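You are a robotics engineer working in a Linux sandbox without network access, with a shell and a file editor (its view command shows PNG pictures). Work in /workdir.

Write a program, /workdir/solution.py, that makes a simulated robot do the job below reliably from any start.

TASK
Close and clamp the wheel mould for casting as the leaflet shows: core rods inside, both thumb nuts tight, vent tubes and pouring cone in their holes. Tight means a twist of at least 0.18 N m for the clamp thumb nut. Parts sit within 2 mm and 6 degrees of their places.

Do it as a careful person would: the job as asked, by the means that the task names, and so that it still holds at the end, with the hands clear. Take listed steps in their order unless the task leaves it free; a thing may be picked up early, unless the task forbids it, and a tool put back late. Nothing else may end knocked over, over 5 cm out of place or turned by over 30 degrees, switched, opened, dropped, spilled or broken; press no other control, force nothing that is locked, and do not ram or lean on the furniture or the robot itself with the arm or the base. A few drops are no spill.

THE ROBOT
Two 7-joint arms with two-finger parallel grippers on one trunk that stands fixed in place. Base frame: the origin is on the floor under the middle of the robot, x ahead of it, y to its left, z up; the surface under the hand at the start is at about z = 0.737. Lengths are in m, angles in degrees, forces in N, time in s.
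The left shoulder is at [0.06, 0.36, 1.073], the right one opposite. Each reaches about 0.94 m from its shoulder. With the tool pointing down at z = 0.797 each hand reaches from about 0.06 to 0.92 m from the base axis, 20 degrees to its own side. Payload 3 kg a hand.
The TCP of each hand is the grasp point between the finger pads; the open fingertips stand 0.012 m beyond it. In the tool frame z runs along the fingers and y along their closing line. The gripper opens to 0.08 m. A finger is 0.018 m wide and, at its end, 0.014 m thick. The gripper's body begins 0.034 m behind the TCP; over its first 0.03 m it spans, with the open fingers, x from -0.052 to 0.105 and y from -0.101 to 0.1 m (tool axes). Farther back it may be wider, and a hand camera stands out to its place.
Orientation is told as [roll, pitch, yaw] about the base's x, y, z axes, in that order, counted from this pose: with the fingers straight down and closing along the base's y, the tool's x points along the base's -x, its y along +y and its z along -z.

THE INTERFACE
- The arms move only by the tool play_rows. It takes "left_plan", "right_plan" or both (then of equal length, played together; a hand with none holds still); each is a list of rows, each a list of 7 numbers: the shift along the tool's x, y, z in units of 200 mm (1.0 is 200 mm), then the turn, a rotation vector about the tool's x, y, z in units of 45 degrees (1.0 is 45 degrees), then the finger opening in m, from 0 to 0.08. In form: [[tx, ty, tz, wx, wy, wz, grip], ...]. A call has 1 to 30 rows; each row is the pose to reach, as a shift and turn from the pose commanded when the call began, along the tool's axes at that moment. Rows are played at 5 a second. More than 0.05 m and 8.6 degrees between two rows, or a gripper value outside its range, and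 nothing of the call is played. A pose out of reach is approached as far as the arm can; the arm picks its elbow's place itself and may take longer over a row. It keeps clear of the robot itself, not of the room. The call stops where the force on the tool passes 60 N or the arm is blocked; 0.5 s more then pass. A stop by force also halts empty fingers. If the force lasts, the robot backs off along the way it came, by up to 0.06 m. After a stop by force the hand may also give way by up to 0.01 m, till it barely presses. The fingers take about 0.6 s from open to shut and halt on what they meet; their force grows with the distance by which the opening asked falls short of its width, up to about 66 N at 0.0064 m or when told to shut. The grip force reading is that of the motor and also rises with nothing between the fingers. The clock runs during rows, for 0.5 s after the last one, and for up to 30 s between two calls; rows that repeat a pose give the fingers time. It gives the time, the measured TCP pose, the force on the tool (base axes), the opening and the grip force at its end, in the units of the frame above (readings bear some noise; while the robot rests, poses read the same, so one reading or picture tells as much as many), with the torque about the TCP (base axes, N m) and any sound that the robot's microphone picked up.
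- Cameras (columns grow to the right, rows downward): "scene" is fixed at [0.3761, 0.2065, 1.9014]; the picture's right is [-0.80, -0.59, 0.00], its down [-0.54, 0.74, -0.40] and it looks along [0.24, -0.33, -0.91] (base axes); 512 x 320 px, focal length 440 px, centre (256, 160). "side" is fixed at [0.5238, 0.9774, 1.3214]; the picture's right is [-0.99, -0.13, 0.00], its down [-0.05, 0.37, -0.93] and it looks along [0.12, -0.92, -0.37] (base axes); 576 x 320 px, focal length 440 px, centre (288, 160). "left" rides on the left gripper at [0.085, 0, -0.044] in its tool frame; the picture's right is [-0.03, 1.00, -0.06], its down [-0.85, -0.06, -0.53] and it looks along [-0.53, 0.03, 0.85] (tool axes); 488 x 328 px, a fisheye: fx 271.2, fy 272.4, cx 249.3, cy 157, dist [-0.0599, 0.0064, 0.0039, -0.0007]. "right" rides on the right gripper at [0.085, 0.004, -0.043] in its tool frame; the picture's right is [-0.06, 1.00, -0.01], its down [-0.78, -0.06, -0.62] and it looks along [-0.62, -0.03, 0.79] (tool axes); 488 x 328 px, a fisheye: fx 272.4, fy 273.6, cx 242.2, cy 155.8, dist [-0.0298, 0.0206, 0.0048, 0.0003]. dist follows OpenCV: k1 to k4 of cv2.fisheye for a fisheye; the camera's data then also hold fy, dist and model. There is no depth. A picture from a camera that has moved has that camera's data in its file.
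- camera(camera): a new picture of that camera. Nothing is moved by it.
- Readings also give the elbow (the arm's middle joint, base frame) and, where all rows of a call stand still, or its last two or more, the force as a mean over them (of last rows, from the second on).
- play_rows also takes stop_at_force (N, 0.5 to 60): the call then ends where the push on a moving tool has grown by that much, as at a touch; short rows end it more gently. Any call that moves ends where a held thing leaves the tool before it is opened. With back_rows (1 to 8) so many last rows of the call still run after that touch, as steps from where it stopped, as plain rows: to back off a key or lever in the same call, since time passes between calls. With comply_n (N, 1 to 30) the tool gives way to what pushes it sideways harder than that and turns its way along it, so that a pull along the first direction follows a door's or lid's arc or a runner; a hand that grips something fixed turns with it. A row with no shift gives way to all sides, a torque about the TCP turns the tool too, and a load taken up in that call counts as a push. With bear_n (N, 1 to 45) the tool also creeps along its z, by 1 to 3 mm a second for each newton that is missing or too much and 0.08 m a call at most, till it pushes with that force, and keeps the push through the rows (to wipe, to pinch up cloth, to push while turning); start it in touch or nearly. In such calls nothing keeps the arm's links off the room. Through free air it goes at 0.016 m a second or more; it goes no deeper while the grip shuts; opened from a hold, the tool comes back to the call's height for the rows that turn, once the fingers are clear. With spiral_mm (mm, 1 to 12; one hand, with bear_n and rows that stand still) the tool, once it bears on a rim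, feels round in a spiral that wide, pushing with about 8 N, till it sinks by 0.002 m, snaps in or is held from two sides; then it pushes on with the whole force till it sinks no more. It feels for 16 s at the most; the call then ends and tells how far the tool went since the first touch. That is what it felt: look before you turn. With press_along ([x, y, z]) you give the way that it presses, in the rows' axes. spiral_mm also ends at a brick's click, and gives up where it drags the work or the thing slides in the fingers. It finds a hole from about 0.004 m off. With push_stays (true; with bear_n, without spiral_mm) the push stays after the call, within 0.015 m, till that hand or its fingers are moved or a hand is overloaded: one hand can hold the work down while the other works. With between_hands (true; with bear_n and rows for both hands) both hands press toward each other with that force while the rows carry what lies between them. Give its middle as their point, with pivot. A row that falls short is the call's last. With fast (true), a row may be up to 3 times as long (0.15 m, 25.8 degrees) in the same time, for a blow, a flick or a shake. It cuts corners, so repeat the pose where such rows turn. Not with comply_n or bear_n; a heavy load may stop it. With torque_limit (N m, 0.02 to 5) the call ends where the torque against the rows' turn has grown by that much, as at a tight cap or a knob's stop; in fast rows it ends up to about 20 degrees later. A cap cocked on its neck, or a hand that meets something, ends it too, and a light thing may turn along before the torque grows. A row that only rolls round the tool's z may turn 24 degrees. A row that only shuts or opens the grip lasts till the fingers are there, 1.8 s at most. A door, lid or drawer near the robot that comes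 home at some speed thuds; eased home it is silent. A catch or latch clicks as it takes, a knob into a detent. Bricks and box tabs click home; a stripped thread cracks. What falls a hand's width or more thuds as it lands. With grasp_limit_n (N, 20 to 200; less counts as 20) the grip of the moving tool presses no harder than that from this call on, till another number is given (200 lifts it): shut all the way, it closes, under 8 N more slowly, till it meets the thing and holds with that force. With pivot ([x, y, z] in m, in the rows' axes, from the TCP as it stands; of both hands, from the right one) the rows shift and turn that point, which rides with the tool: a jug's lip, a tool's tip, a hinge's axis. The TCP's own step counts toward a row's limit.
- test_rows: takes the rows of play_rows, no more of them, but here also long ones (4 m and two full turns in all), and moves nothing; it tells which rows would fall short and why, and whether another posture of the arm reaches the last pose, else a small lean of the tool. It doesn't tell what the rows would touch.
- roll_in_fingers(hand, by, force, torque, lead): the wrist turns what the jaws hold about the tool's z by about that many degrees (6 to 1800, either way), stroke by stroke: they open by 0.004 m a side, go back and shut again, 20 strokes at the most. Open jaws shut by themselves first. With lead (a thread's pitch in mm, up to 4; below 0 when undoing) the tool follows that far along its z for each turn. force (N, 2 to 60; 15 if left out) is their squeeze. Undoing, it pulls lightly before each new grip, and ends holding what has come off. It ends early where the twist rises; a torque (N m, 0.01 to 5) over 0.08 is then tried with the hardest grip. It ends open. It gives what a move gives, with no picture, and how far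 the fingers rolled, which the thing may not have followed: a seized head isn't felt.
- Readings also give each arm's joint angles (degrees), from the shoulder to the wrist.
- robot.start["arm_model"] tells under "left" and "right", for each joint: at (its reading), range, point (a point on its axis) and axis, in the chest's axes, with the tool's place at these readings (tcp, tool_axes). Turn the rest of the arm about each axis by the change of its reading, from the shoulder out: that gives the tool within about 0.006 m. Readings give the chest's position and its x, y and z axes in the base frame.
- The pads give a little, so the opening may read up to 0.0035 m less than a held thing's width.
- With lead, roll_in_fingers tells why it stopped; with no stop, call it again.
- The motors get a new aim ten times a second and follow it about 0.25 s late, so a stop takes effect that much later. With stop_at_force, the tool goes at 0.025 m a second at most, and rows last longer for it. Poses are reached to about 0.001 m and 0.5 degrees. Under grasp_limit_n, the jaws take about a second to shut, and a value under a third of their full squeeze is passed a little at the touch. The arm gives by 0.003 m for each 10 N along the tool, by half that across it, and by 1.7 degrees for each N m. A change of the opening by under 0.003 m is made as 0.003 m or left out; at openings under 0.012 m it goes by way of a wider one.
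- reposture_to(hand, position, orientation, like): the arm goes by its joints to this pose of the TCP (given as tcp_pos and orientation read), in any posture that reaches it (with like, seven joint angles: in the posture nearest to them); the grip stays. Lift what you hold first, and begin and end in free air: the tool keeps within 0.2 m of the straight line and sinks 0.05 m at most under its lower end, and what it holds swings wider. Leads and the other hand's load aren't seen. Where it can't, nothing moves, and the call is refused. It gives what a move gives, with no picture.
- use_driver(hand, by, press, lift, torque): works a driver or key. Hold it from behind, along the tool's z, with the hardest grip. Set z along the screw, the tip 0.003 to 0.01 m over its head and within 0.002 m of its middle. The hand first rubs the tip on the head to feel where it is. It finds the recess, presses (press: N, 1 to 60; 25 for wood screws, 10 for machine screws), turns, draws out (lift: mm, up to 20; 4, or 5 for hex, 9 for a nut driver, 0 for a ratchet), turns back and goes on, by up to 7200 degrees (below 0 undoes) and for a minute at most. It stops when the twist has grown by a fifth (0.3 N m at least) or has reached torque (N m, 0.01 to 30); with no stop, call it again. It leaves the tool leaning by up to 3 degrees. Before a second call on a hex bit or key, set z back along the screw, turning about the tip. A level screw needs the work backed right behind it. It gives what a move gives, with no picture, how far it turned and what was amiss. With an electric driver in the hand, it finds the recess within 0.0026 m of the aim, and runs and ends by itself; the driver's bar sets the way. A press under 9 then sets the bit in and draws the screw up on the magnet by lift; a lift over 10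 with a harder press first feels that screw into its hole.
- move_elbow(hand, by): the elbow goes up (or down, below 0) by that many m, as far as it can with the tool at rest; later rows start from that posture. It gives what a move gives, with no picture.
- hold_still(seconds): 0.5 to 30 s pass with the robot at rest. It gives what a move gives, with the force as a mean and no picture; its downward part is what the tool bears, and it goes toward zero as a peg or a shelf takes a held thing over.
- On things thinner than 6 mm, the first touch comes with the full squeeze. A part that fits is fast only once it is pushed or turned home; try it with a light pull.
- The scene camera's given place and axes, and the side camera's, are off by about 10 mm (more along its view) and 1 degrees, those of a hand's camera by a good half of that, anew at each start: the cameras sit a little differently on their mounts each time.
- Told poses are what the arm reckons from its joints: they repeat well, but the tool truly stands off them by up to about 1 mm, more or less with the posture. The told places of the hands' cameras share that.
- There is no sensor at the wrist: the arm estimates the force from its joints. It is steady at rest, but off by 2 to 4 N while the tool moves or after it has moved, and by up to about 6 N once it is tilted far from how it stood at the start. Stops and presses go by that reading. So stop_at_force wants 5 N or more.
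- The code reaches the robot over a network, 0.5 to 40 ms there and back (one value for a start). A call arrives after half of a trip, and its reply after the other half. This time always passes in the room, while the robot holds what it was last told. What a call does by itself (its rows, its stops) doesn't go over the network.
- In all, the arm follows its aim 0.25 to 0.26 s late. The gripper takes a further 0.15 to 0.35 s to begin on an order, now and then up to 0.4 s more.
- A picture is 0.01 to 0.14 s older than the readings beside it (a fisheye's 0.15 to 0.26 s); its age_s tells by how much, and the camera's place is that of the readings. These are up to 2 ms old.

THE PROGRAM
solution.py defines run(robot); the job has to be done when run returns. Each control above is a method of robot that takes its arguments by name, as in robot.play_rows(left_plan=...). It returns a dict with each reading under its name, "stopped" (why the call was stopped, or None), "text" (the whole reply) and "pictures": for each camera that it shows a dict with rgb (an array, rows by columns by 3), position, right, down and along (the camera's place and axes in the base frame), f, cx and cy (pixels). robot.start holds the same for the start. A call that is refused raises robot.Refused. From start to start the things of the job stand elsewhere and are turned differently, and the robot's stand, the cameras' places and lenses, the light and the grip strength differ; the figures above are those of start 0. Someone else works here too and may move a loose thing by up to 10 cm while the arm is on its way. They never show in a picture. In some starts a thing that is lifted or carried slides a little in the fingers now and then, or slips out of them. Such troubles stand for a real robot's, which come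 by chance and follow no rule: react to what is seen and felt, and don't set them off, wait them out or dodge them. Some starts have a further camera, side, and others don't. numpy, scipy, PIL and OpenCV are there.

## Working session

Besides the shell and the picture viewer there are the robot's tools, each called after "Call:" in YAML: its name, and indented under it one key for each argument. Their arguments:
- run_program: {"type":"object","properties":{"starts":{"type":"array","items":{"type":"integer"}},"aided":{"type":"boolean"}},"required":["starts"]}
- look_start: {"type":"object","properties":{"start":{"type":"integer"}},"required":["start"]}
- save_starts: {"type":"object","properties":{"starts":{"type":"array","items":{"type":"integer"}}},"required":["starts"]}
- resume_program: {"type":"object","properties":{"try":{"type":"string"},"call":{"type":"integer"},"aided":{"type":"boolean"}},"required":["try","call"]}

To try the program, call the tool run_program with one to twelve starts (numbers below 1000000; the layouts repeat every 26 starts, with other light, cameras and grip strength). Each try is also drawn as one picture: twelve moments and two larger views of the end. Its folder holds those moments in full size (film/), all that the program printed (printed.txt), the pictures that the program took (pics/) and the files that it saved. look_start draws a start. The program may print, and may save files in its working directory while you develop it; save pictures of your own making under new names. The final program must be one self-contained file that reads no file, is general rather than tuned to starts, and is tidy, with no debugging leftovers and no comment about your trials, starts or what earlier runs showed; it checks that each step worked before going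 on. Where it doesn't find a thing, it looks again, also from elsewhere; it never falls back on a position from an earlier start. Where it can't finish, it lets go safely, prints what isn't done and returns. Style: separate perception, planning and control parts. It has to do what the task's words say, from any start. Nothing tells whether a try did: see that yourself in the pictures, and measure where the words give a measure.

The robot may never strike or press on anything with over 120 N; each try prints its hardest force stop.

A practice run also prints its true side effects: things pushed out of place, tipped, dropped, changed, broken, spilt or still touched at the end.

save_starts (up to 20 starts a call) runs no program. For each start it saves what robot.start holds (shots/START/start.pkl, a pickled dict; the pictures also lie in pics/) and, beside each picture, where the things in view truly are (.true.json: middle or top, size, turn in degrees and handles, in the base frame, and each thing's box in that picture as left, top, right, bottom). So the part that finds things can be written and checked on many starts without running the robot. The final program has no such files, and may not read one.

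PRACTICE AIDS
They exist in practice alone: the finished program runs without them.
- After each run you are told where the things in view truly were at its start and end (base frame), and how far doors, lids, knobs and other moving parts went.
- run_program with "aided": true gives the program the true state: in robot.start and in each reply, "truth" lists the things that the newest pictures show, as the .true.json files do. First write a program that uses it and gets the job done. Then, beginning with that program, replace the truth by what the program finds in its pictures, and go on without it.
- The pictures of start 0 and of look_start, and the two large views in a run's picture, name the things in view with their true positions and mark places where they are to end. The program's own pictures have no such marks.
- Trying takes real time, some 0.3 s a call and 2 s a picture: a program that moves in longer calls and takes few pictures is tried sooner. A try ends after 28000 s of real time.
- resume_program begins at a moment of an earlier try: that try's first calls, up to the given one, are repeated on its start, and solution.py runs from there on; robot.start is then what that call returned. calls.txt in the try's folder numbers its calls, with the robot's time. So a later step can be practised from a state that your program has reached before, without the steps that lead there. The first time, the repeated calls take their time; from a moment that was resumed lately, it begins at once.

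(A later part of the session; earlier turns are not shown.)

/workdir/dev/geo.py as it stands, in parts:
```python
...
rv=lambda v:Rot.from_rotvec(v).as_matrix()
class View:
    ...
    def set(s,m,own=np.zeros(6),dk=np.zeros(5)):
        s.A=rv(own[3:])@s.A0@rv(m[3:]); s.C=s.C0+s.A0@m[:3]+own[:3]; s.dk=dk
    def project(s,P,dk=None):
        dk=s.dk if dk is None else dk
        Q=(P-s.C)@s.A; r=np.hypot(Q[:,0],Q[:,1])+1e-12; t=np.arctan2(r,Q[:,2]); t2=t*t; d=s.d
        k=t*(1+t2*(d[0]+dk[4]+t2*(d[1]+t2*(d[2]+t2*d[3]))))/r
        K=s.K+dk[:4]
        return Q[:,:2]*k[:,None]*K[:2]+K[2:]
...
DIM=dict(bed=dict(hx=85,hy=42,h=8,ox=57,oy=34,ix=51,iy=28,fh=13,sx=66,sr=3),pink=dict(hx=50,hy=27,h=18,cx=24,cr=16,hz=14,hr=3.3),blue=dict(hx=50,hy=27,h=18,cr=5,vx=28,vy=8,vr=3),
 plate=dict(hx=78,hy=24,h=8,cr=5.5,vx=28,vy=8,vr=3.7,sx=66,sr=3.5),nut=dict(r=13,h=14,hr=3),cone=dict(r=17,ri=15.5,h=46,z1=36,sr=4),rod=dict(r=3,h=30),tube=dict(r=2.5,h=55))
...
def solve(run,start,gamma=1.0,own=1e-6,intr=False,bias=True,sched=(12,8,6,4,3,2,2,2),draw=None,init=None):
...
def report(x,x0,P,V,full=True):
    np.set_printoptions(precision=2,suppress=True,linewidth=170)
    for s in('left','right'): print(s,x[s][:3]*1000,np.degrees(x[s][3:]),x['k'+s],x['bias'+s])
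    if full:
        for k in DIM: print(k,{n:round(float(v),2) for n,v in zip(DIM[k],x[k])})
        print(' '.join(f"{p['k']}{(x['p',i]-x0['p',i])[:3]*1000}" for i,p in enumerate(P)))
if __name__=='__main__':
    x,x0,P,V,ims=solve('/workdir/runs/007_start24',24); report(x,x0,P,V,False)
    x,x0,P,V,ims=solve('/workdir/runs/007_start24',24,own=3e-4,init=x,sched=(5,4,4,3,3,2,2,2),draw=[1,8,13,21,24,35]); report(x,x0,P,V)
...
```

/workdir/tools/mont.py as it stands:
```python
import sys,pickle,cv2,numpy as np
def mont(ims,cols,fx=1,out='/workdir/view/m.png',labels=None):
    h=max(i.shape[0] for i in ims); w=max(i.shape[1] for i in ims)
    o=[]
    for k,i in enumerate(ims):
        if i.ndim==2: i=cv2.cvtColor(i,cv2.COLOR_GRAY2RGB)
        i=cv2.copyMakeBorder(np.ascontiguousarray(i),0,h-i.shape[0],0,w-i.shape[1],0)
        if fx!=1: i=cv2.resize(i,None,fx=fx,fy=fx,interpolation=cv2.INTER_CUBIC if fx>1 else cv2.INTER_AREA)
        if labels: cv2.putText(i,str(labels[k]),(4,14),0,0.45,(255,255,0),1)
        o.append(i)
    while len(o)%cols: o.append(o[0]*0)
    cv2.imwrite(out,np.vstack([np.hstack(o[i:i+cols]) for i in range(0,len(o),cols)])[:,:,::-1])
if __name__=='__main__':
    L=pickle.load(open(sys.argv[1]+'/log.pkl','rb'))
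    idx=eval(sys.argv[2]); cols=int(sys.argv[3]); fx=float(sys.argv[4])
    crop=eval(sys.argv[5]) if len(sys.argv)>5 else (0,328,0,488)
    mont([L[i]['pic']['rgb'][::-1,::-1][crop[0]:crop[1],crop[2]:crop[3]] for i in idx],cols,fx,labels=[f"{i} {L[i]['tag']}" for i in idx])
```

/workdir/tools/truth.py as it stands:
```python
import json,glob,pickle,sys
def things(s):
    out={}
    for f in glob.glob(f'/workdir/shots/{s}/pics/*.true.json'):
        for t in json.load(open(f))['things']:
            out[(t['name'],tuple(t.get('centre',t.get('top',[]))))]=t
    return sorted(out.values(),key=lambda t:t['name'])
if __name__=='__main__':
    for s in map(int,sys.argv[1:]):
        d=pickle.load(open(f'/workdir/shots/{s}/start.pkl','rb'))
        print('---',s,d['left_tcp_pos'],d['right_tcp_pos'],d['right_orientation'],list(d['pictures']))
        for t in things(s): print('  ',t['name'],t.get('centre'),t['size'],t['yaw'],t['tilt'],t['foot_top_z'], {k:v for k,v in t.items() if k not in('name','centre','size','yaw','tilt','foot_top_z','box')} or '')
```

View /workdir/view/m.png

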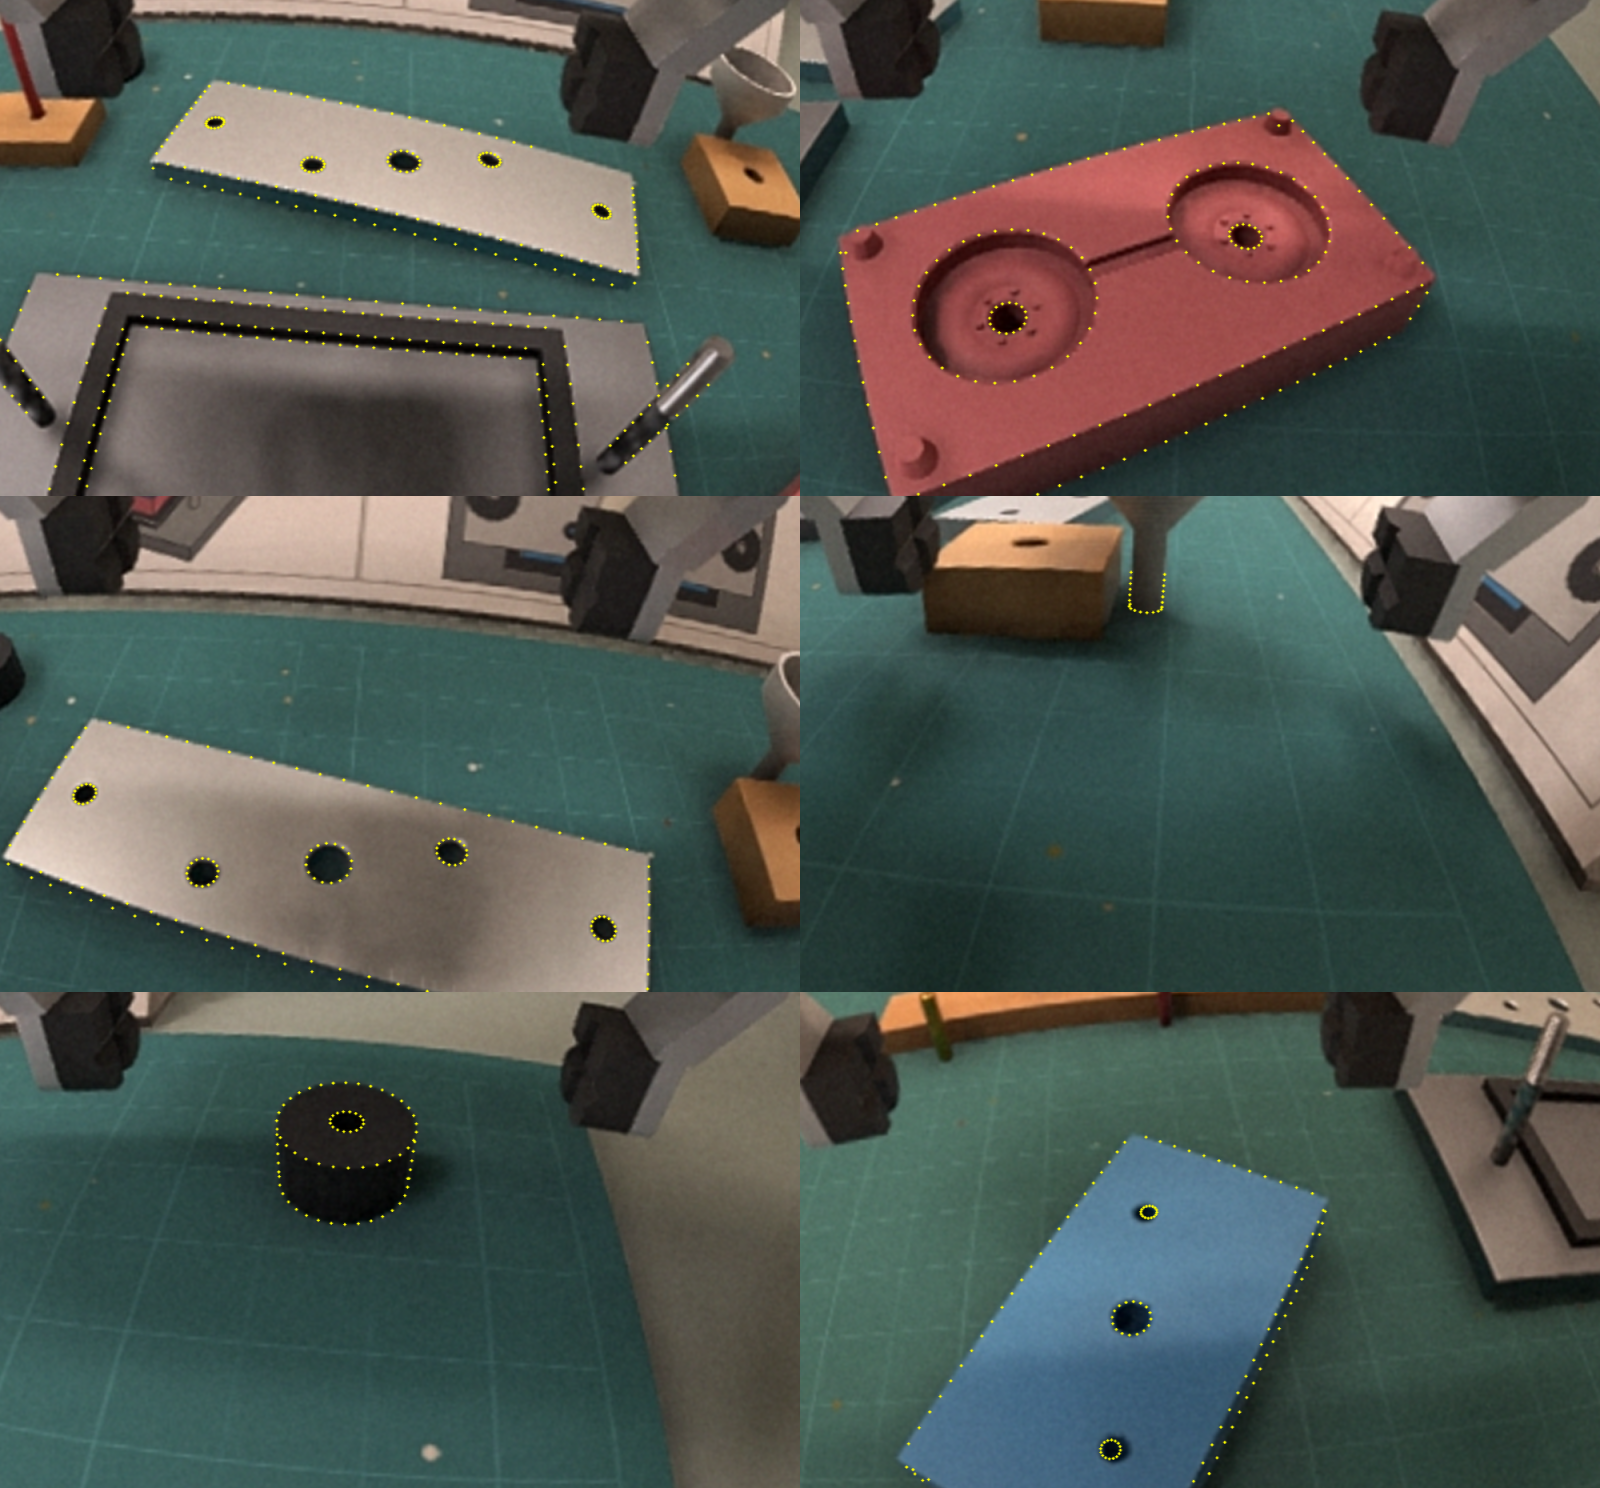

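```bash
cd /workdir && cat > dev/geo2.py <<'E'
from geo import *
DIM.update(bed=dict(hx=85,hy=42,h=10,ox=56.6,oy=33.6,ix=50.6,iy=27.6,fh=15,sx=66,sr=3),pink=dict(hx=50,hy=27,h=18,cx=24,cr=15.6,hz=12.5,hr=3.3),blue=dict(hx=50,hy=27,h=18,cr=4.3,vx=27,vy=11,vr=2.8),
 plate=dict(hx=78,hy=24,h=8,cr=5.2,vx=27,vy=11,vr=3.7,sx=66,sr=3.3),nut=dict(r=13,h=14,hr=3),cone=dict(r=17,ri=15.5,h=46,z1=36,sr=4))
run='/workdir/runs/007_start24'
x,x0,P,V,ims=solve(run,24,sched=(16,16,12,12,12,8,8,8,6,6,6,4,3,2,2)); report(x,x0,P,V,False)
for kw in (dict(own=3e-4,intr=True),dict(own=3e-4,gamma=2.2),dict(own=3e-4)):
    print(kw)
    y,x0,P,V,ims=solve(run,24,init=x,sched=(4,3,3,2,2,2,2),draw=[28,30,35,40,41,43],**kw); report(y,x0,P,V,'intr' not in kw)
for s in('left','right'):
    o=np.array([y['v',i] for i,v in enumerate(V) if v.side==s and v.e['tag']=='bed']); print(s,(o[:,:3]*1000).T)
mont([i[100:720,250:1250] for i in ims.values()],2,0.7)
E
cd dev && time python3 geo2.py
```

```text
med |r| 0.378 rms<1 0.444 11300
left [ -0.85   4.81 -10.04] [0.07 0.13 0.77] [ 0. -0.  0. -0.  0.] [-0.15]
right [-0.48 -2.67 -4.31] [-0.02  0.02  0.07] [ 0. -0. -0. -0. -0.] [-0.15]
{'own': 0.0003, 'intr': True}
med |r| 0.22 rms<1 0.345 11857
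left [-1.27  4.01 -9.98] [0.38 0.24 0.69] [ 0.69  0.37 -0.19 -2.54 -0.01] [-0.79]
right [-0.2  -3.07 -4.21] [ 0.24 -0.15  0.02] [ 0.42  0.12 -0.35 -1.59 -0.  ] [-0.7]
{'own': 0.0003, 'gamma': 2.2}
med |r| 0.209 rms<1 0.347 10377
left [-1.29  4.24 -9.86] [-0.08  0.29  0.72] [ 0. -0. -0. -0. -0.] [-0.25]
right [-0.23 -3.04 -4.14] [-0.09 -0.06  0.05] [ 0. -0. -0. -0. -0.] [-0.32]
bed {'hx': 83.45, 'hy': 40.89, 'h': 5.85, 'ox': 58.44, 'oy': 34.42, 'ix': 49.91, 'iy': 26.74, 'fh': 6.18, 'sx': 65.96, 'sr': 3.07}
pink {'hx': 50.06, 'hy': 26.99, 'h': 17.55, 'cx': 24.06, 'cr': 15.92, 'hz': 12.26, 'hr': 3.56}
blue {'hx': 49.93, 'hy': 26.94, 'h': 17.61, 'cr': 4.6, 'vx': 26.97, 'vy': 10.95, 'vr': 3.11}
plate {'hx': 77.63, 'hy': 23.66, 'h': 0.01, 'cr': 5.2, 'vx': 27.0, 'vy': 11.0, 'vr': 3.7, 'sx': 66.0, 'sr': 3.3}
nut {'r': 13.0, 'h': 14.16, 'hr': 3.31}
cone {'r': 16.12, 'ri': 16.12, 'h': 45.94, 'z1': 34.63, 'sr': 4.57}
rod {'r': 3.0, 'h': 29.67}
tube {'r': 2.52, 'h': 58.19}
blue[-0.4   0.73 -0.44] rod[-1.01  1.18 -1.35] rod[-0.29  1.57  0.04] bed[-0.23  0.81  4.3 ] nut[0. 0. 0.] nut[ 0.01  0.7  -0.59] pink[-0.26 -0.1  -0.54] cone[-0.71 -0.06 -0.07] plate[-0.29  0.61  7.53] tube[-0.55  1.32  8.74] tube[ 0.81 -5.05  4.02]
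{'own': 0.0003}
med |r| 0.227 rms<1 0.352 11869
left [-1.35  4.29 -9.96] [-0.07  0.3   0.71] [ 0. -0. -0. -0. -0.] [-0.79]
right [-0.25 -2.93 -4.24] [-0.06 -0.05  0.03] [ 0. -0.  0. -0. -0.] [-0.69]
bed {'hx': 83.42, 'hy': 40.81, 'h': 11.46, 'ox': 58.32, 'oy': 34.42, 'ix': 49.96, 'iy': 26.8, 'fh': 11.76, 'sx': 66.0, 'sr': 3.0}
pink {'hx': 50.15, 'hy': 27.11, 'h': 17.88, 'cx': 24.06, 'cr': 15.78, 'hz': 12.42, 'hr': 3.36}
blue {'hx': 50.02, 'hy': 27.03, 'h': 18.13, 'cr': 4.38, 'vx': 26.95, 'vy': 10.96, 'vr': 2.9}
plate {'hx': 77.79, 'hy': 23.79, 'h': 0.01, 'cr': 5.2, 'vx': 27.0, 'vy': 11.0, 'vr': 3.7, 'sx': 66.0, 'sr': 3.3}
nut {'r': 12.93, 'h': 14.18, 'hr': 3.27}
cone {'r': 16.11, 'ri': 16.11, 'h': 45.22, 'z1': 33.87, 'sr': 4.65}
rod {'r': 2.92, 'h': 29.71}
tube {'r': 2.49, 'h': 58.14}
blue[-0.4   0.71 -0.93] rod[-0.81  1.07 -1.18] rod[-0.29  1.47  0.02] bed[-0.24  0.81 -1.03] nut[0. 0. 0.] nut[ 0.01  0.63 -0.56] pink[-0.27 -0.12 -0.78] cone[-0.81 -0.06  0.81] plate[-0.33  0.63  7.59] tube[-0.58  1.17  9.27] tube[ 0.76 -4.94  3.3 ]
left [[-0.25 -0.28  0.01 -0.13 -0.47  0.03 -0.12 -0.07]
 [-0.17 -0.25 -0.43 -0.35  0.07 -0.13 -0.4  -0.16]
 [-0.01  0.17  0.03  0.01  0.18 -0.58  0.05  0.29]]
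right [[-0.04  0.01  0.16  1.23 -0.23  0.35  0.09 -0.33]
 [ 0.3   0.14  0.49  0.24  0.21  0.13  0.33 -0.09]
 [ 0.14  0.17 -0.27  0.28  0.17 -0.78  0.01 -0.24]]
real	0m14.856s
user	0m28.842s
sys	0m0.379s
```

View /workdir/view/m.png

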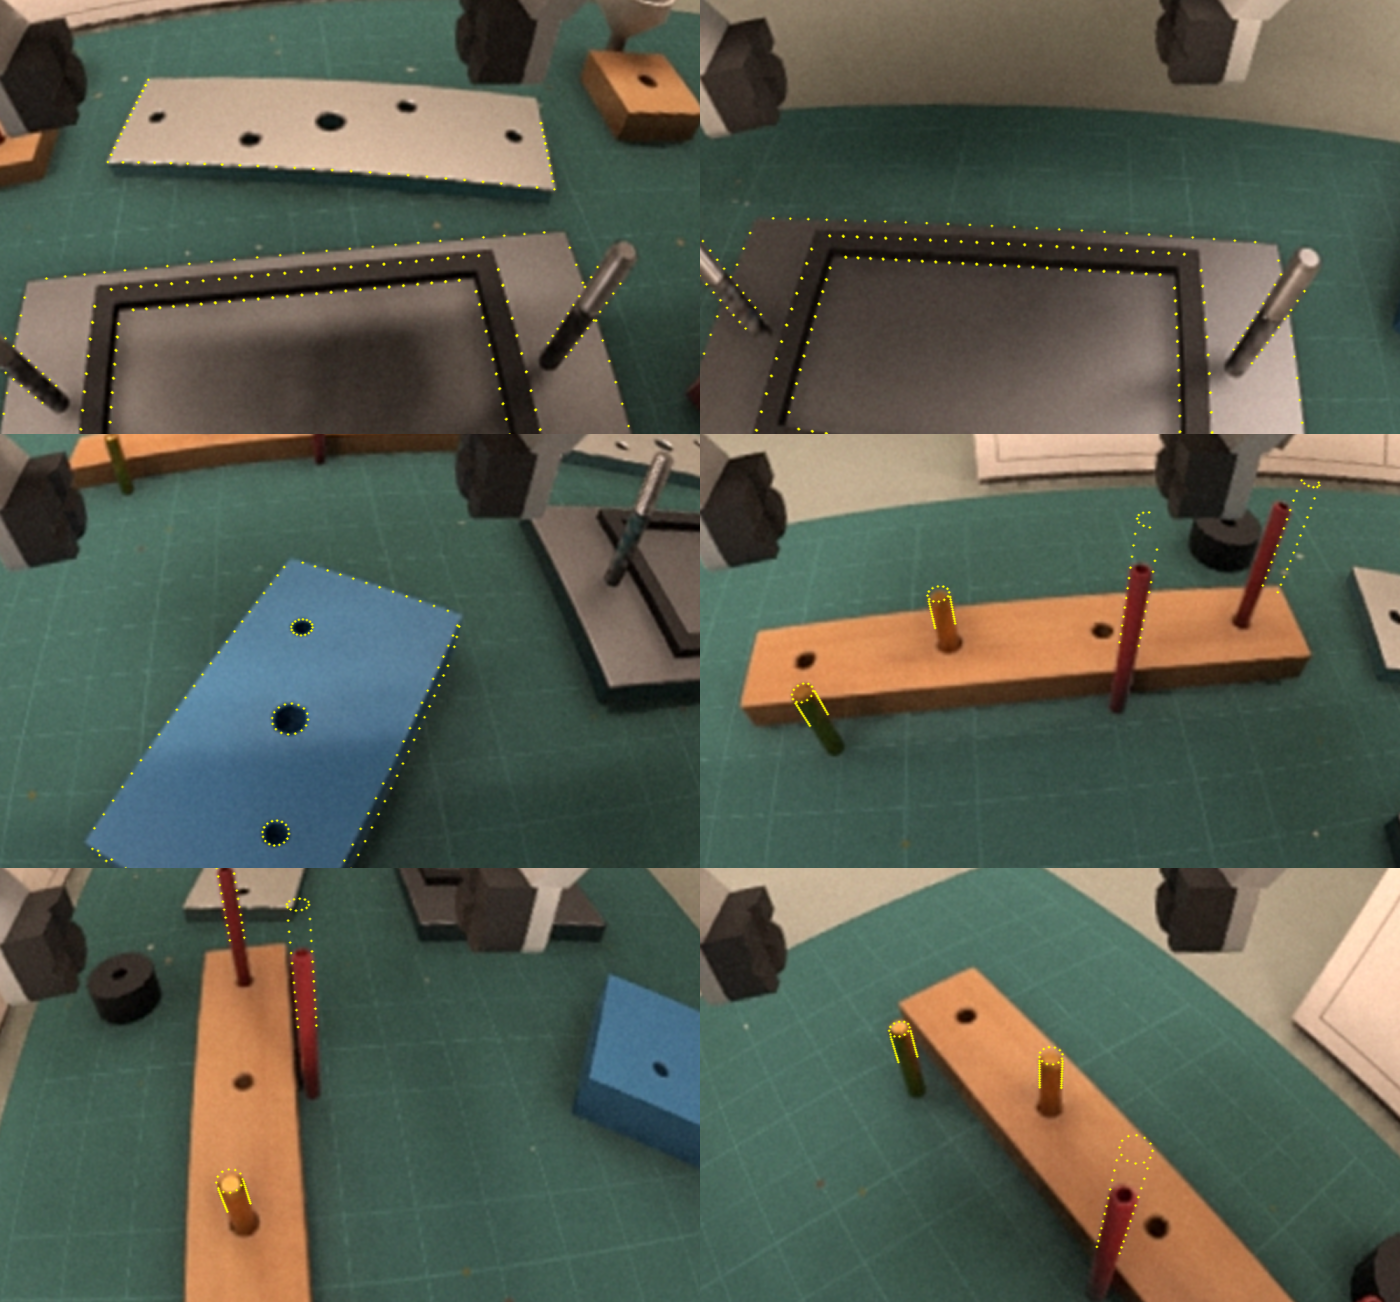

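```bash
cd /workdir && cat > dev/geo3.py <<'E'
from geo import *
DIM.update(bed=dict(hx=85,hy=42,h=10,ox=56.6,oy=33.6,ix=50.6,iy=27.6,fh=15,sx=66,sr=3),pink=dict(hx=50,hy=27,h=18,cx=24,cr=15.8,hz=12.5,hr=3.3),blue=dict(hx=50,hy=27,h=18,cr=4.3,vx=27,vy=11,vr=2.8),
 plate=dict(hx=78,hy=24,h=8,cr=5.2,vx=27,vy=11,vr=3.7,sx=66,sr=3.3),nut=dict(r=13,h=14,hr=3),cone=dict(r=17,ri=15.5,h=46,z1=36,sr=4))
run='/workdir/runs/007_start24'
x,x0,P,V,ims=solve(run,24,sched=(2,))
x0['left']=np.r_[np.array([-1.35,4.29,-9.96])/1000,np.radians([-0.07,0.3,0.71])]; x0['right']=np.r_[np.array([-0.25,-2.93,-4.24])/1000,np.radians([-0.06,-0.05,0.03])]
for k in x0:
    if k[0]=='p' and type(k)==tuple: x0[k][:3]+=[-0.0003,0.0007,-0.0005]
for kw in (dict(own=3e-4),dict(own=3e-4,bias=False)):
    y,x1,P,V,ims=solve(run,24,init=x0,sched=(3,3,3,2,2,2,2,2,2),draw=[0,2,5,28],**kw); report(y,x1,P,V)
for s in('left','right'):
    o=np.array([y['v',i] for i,v in enumerate(V) if v.side==s and v.e['tag']=='bed']); print(s,(o[:,:3]*1000).T)
mont([ims[2][150:850,350:1150],ims[5][150:850,350:1150]],2,1)
E
cd dev && time python3 geo3.py
```

```text
med |r| 1.024 rms<1 0.553 5636
med |r| 0.163 rms<1 0.293 11919
left [ -1.49   5.02 -10.51] [0.06 0.34 0.67] [ 0. -0. -0. -0.  0.] [-0.38]
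right [-0.27 -2.38 -4.67] [ 0.03 -0.04  0.01] [ 0. -0. -0. -0.  0.] [-0.28]
bed {'hx': 84.06, 'hy': 41.26, 'h': 10.5, 'ox': 56.92, 'oy': 33.94, 'ix': 50.5, 'iy': 27.47, 'fh': 15.37, 'sx': 65.89, 'sr': 2.92}
pink {'hx': 50.16, 'hy': 27.14, 'h': 17.83, 'cx': 24.03, 'cr': 15.73, 'hz': 12.38, 'hr': 3.27}
blue {'hx': 50.03, 'hy': 27.06, 'h': 18.09, 'cr': 4.28, 'vx': 26.94, 'vy': 10.97, 'vr': 2.81}
plate {'hx': 78.0, 'hy': 23.93, 'h': 7.93, 'cr': 5.29, 'vx': 26.97, 'vy': 11.01, 'vr': 3.69, 'sx': 65.97, 'sr': 3.21}
nut {'r': 12.9, 'h': 14.01, 'hr': 3.13}
cone {'r': 17.0, 'ri': 15.48, 'h': 45.18, 'z1': 35.1, 'sr': 3.95}
rod {'r': 2.92, 'h': 29.88}
tube {'r': 2.41, 'h': 54.98}
blue[-0.36  0.69 -0.15] rod[-0.67  1.07 -0.49] rod[-0.44  1.18 -0.01] bed[-0.27  0.8  -0.33] nut[0. 0. 0.] nut[0.02 0.64 0.16] pink[-0.22 -0.12 -0.1 ] cone[-0.19  0.43  0.91] plate[-0.19  0.63 -0.02] tube[-0.71  1.   -0.39] tube[-0.04  1.06  0.31]
med |r| 0.179 rms<1 0.306 11957
left [ -1.51   5.02 -10.55] [0.06 0.35 0.67] [ 0. -0. -0. -0.  0.] [-0.]
right [-0.28 -2.38 -4.72] [ 0.03 -0.04  0.01] [ 0. -0. -0. -0.  0.] [-0.]
bed {'hx': 84.04, 'hy': 41.31, 'h': 10.57, 'ox': 56.92, 'oy': 33.93, 'ix': 50.52, 'iy': 27.48, 'fh': 15.1, 'sx': 65.9, 'sr': 2.86}
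pink {'hx': 50.21, 'hy': 27.19, 'h': 17.78, 'cx': 24.03, 'cr': 15.71, 'hz': 12.32, 'hr': 3.21}
blue {'hx': 50.08, 'hy': 27.11, 'h': 17.92, 'cr': 4.21, 'vx': 26.97, 'vy': 10.97, 'vr': 2.71}
plate {'hx': 78.12, 'hy': 24.03, 'h': 7.76, 'cr': 5.17, 'vx': 26.98, 'vy': 11.0, 'vr': 3.56, 'sx': 66.0, 'sr': 3.08}
nut {'r': 12.89, 'h': 13.92, 'hr': 3.03}
cone {'r': 17.04, 'ri': 15.42, 'h': 45.22, 'z1': 35.17, 'sr': 3.96}
rod {'r': 2.88, 'h': 29.86}
tube {'r': 2.36, 'h': 54.86}
blue[-0.36  0.68  0.04] rod[-0.62  1.04 -0.55] rod[-0.44  1.14 -0.  ] bed[-0.28  0.8  -0.2 ] nut[0. 0. 0.] nut[0.03 0.64 0.25] pink[-0.22 -0.13 -0.02] cone[-0.2   0.45  0.91] plate[-0.16  0.63  0.14] tube[-0.71  0.97 -0.18] tube[-0.05  1.05 -0.39]
left [[-0.05 -0.12 -0.05 -0.36 -0.38 -0.22 -0.33  0.18]
 [-0.17 -0.23 -0.31 -0.39 -0.03 -0.03 -0.36 -0.34]
 [-0.06  0.09  0.2  -0.23 -0.02 -0.14  0.04  0.19]]
right [[ 0.18  0.2  -0.04  0.92 -0.02  0.21 -0.09 -0.09]
 [ 0.26  0.07  0.33  0.21  0.36  0.14  0.28  0.06]
 [ 0.09  0.16  0.14  0.25  0.02 -0.25 -0.08 -0.33]]
real	0m7.688s
user	0m14.789s
sys	0m0.288s
```

View /workdir/view/m.png

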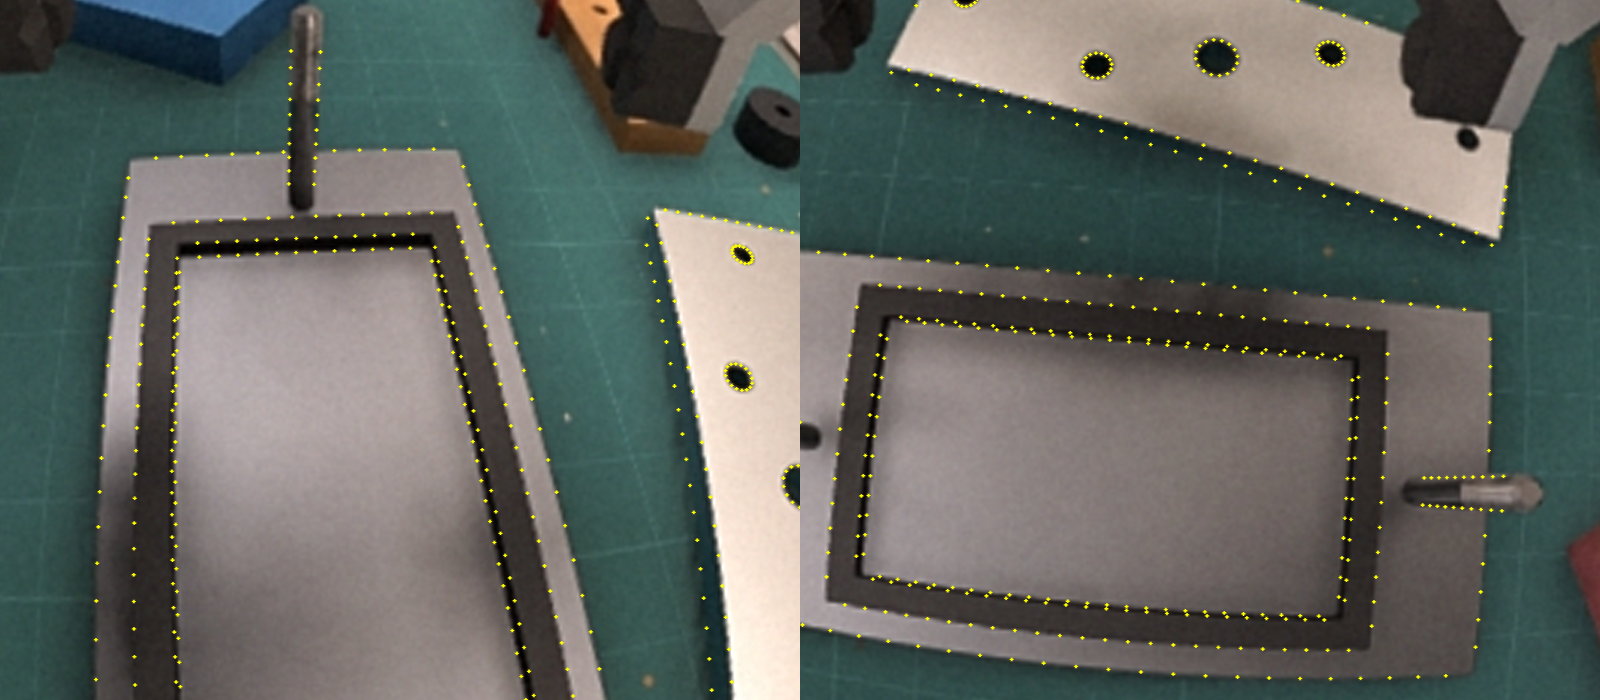

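```bash
cd /workdir && grep -A22 "^ right t" runs/007_start24/printed.txt | grep -v "^left_\|chest" | cut -c1-250 | head -16; cat > dev/leaf.py <<'E'
import sys; sys.path.insert(0,'/workdir/tools')
from truth import *; from mont import mont
import numpy as np, cv2
from geo import *
# rectify the leaflet as the fixed cameras see it, for every layout
ims=[]
def plane(bed,foot,lean,U,Vv):
    a=np.radians(bed['yaw']+90); R=rv([0,0,a]); o=np.array(bed['centre'][:2]+[bed['foot_top_z'][0]-0.008])
    return np.stack([foot+Vv*np.sin(lean),-U,Vv*np.cos(lean)],-1)@R.T+o
U,Vv=np.meshgrid(np.linspace(-.23,.23,260),np.linspace(.29,0.06,130))
for s in range(26):
    best=None
    for st in (s,s+26):
        if st>39: continue
        d=pickle.load(open(f'/workdir/shots/{st}/start.pkl','rb')); bed=[t for t in things(st) if t['name']=='clamp bed'][0]
        for c in ('scene','side'):
            if c not in d['pictures']: continue
            p=d['pictures'][c]; Q=(plane(bed,.22,np.radians(30),U,Vv)-p['position'])@np.column_stack([p['right'],p['down'],p['along']])
            im=cv2.remap(p['rgb'],(Q[...,0]/Q[...,2]*p['f']+p['cx']).astype('f'),(Q[...,1]/Q[...,2]*p['f']+p['cy']).astype('f'),cv2.INTER_CUBIC)
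            sc=(im.sum(2)>0).mean()+(0.12 if c=='scene' else 0)
            if best is None or sc>best[0]: best=(sc,im)
    ims.append(best[1])
mont(ims,6,1,labels=list(range(26)))
# leaflet plane by photo-consistency
V=[View(e) for e in pickle.load(open('/workdir/runs/005_start24/log.pkl','rb'))][:9]
for v in V: v.set(np.r_[np.array([-0.27,-2.38,-4.67])/1000,0,0,0])
bed=[t for t in things(24) if t['name']=='clamp bed'][0]
U,Vv=np.meshgrid(np.linspace(-.1,.1,100),np.linspace(.15,0.02,60)); out=[]
for foot in np.arange(.2,.25,.002):
    for lean in range(16,44,1):
        W=plane(bed,foot,np.radians(lean),U,Vv).reshape(-1,3); I=[]
        for v in (V[1],V[3],V[4],V[5]):
            q=v.project(W).astype('f').reshape(60,100,2); I.append(cv2.remap(v.img,q[...,0],q[...,1],1)[...,1])
        out.append((np.std(I,0).mean(),foot,lean))
print(sorted(out)[:3])
# fixtures, top-down at several heights
V=[View(e) for e in pickle.load(open('/workdir/runs/007_start24/log.pkl','rb'))]
M={'left':np.r_[np.array([-1.49,5.02,-10.51])/1000,np.radians([0.06,0.34,0.67])],'right':np.r_[np.array([-0.27,-2.38,-4.67])/1000,0,0,0]}
for v in V: v.set(M[v.side])
X,Y=np.meshgrid(np.arange(.66,.75,.00025),np.arange(-.22,.3,.00025))
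for idx in ((40,41,42,43),(18,19,23)):
  for h in (.014,.015,.016,.017):
    m=1
    for i in idx:
        q=V[i].project(np.c_[X.ravel(),Y.ravel(),np.full(X.size,.745+h)]).astype('f').reshape(*X.shape,2); im=cv2.remap(V[i].img,q[...,0],q[...,1],1)
        m=m*((im[...,0]>im[...,1]*1.15)&(im[...,1]>im[...,2]*1.2))
    c=max(cv2.findContours(m.astype('u1'),0,1)[0],key=cv2.contourArea); r=cv2.minAreaRect(c); print(h,np.array(r[0])/4+[660-594,-220+13],np.array(r[1])/4)
E
cd dev && python3 leaf.py
```

```text
 right t 103.8 p [ 0.4202 -0.2994  0.9995] cmd-p [-0.2 -0.6  0.5] rpy [0.1 0.1 0.1] gap 0.0799 F [0.8 0.9 0. ] T [-0.13  0.04 -0.1 ] q [9.3, -26.7, 0.2, 157.1, 0.2, 49.7, 9.3]
clock: 104.6
right_tcp_pos: [0.4203, -0.2994, 0.9996]
right_orientation: [0.1, 0.1, 0.1]
right_contact_force: [0.9, 1.0, -0.1]
right_wrist_torque: [-0.15, 0.05, -0.1]
right_finger_gap: 0.0799
right_gripper_force: 0.0
right_joint angles: [9.3, -26.7, 0.2, 157.1, 0.2, 49.8, 9.3]
right_elbow: [-0.008, -0.371, 1.3919]
right hand out of reach, approached as far as the arm can: row 1
bed left t 111.3 p [ 0.624  -0.0123  0.9054] cmd-p [ 0.  -0.7 -0.4] rpy [0.1 0.  0. ] gap 0.0799 F [0.9 0.7 0.1] T [-0.09  0.19 -0.29] q [23.2, 33.3, 11.8, 96.9, -8.4, 50.7, 38.5]
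bed left t 112.6 p [ 0.634  -0.0127  0.8296] cmd-p [ 0.  -0.3  0.4] rpy [ 0.1  0.1 -0. ] gap 0.0799 F [-0.8  0.  -0.2] T [ 0.13  0.   -0.11] q [24.1, 41.9, 10.3, 94.5, -9.8, 44.5, 38.8]
[(np.float32(17.87025), np.float64(0.21200000000000002), 31), (np.float32(17.913572), np.float64(0.21400000000000002), 30), (np.float32(18.062317), np.float64(0.21200000000000002), 30)]
0.014 [109.59197998 208.64413452] [118.97077179  29.95733261]
0.015 [109.33966446 208.25289917] [117.6639328  28.9522934]
0.016 [108.20311737 207.89624023] [116.18894196  30.29362488]
0.017 [108.31548309 207.58947754] [114.86953735  29.12549019]
0.014 [ 109.   -149.75] [41.5 41. ]
0.015 [ 109.    -149.625] [40.75 41.  ]
0.016 [ 109.25717163 -149.42110443] [39.93120193 40.45562363]
0.017 [ 109.13897705 -149.16995239] [38.93207169 39.20305252]
```

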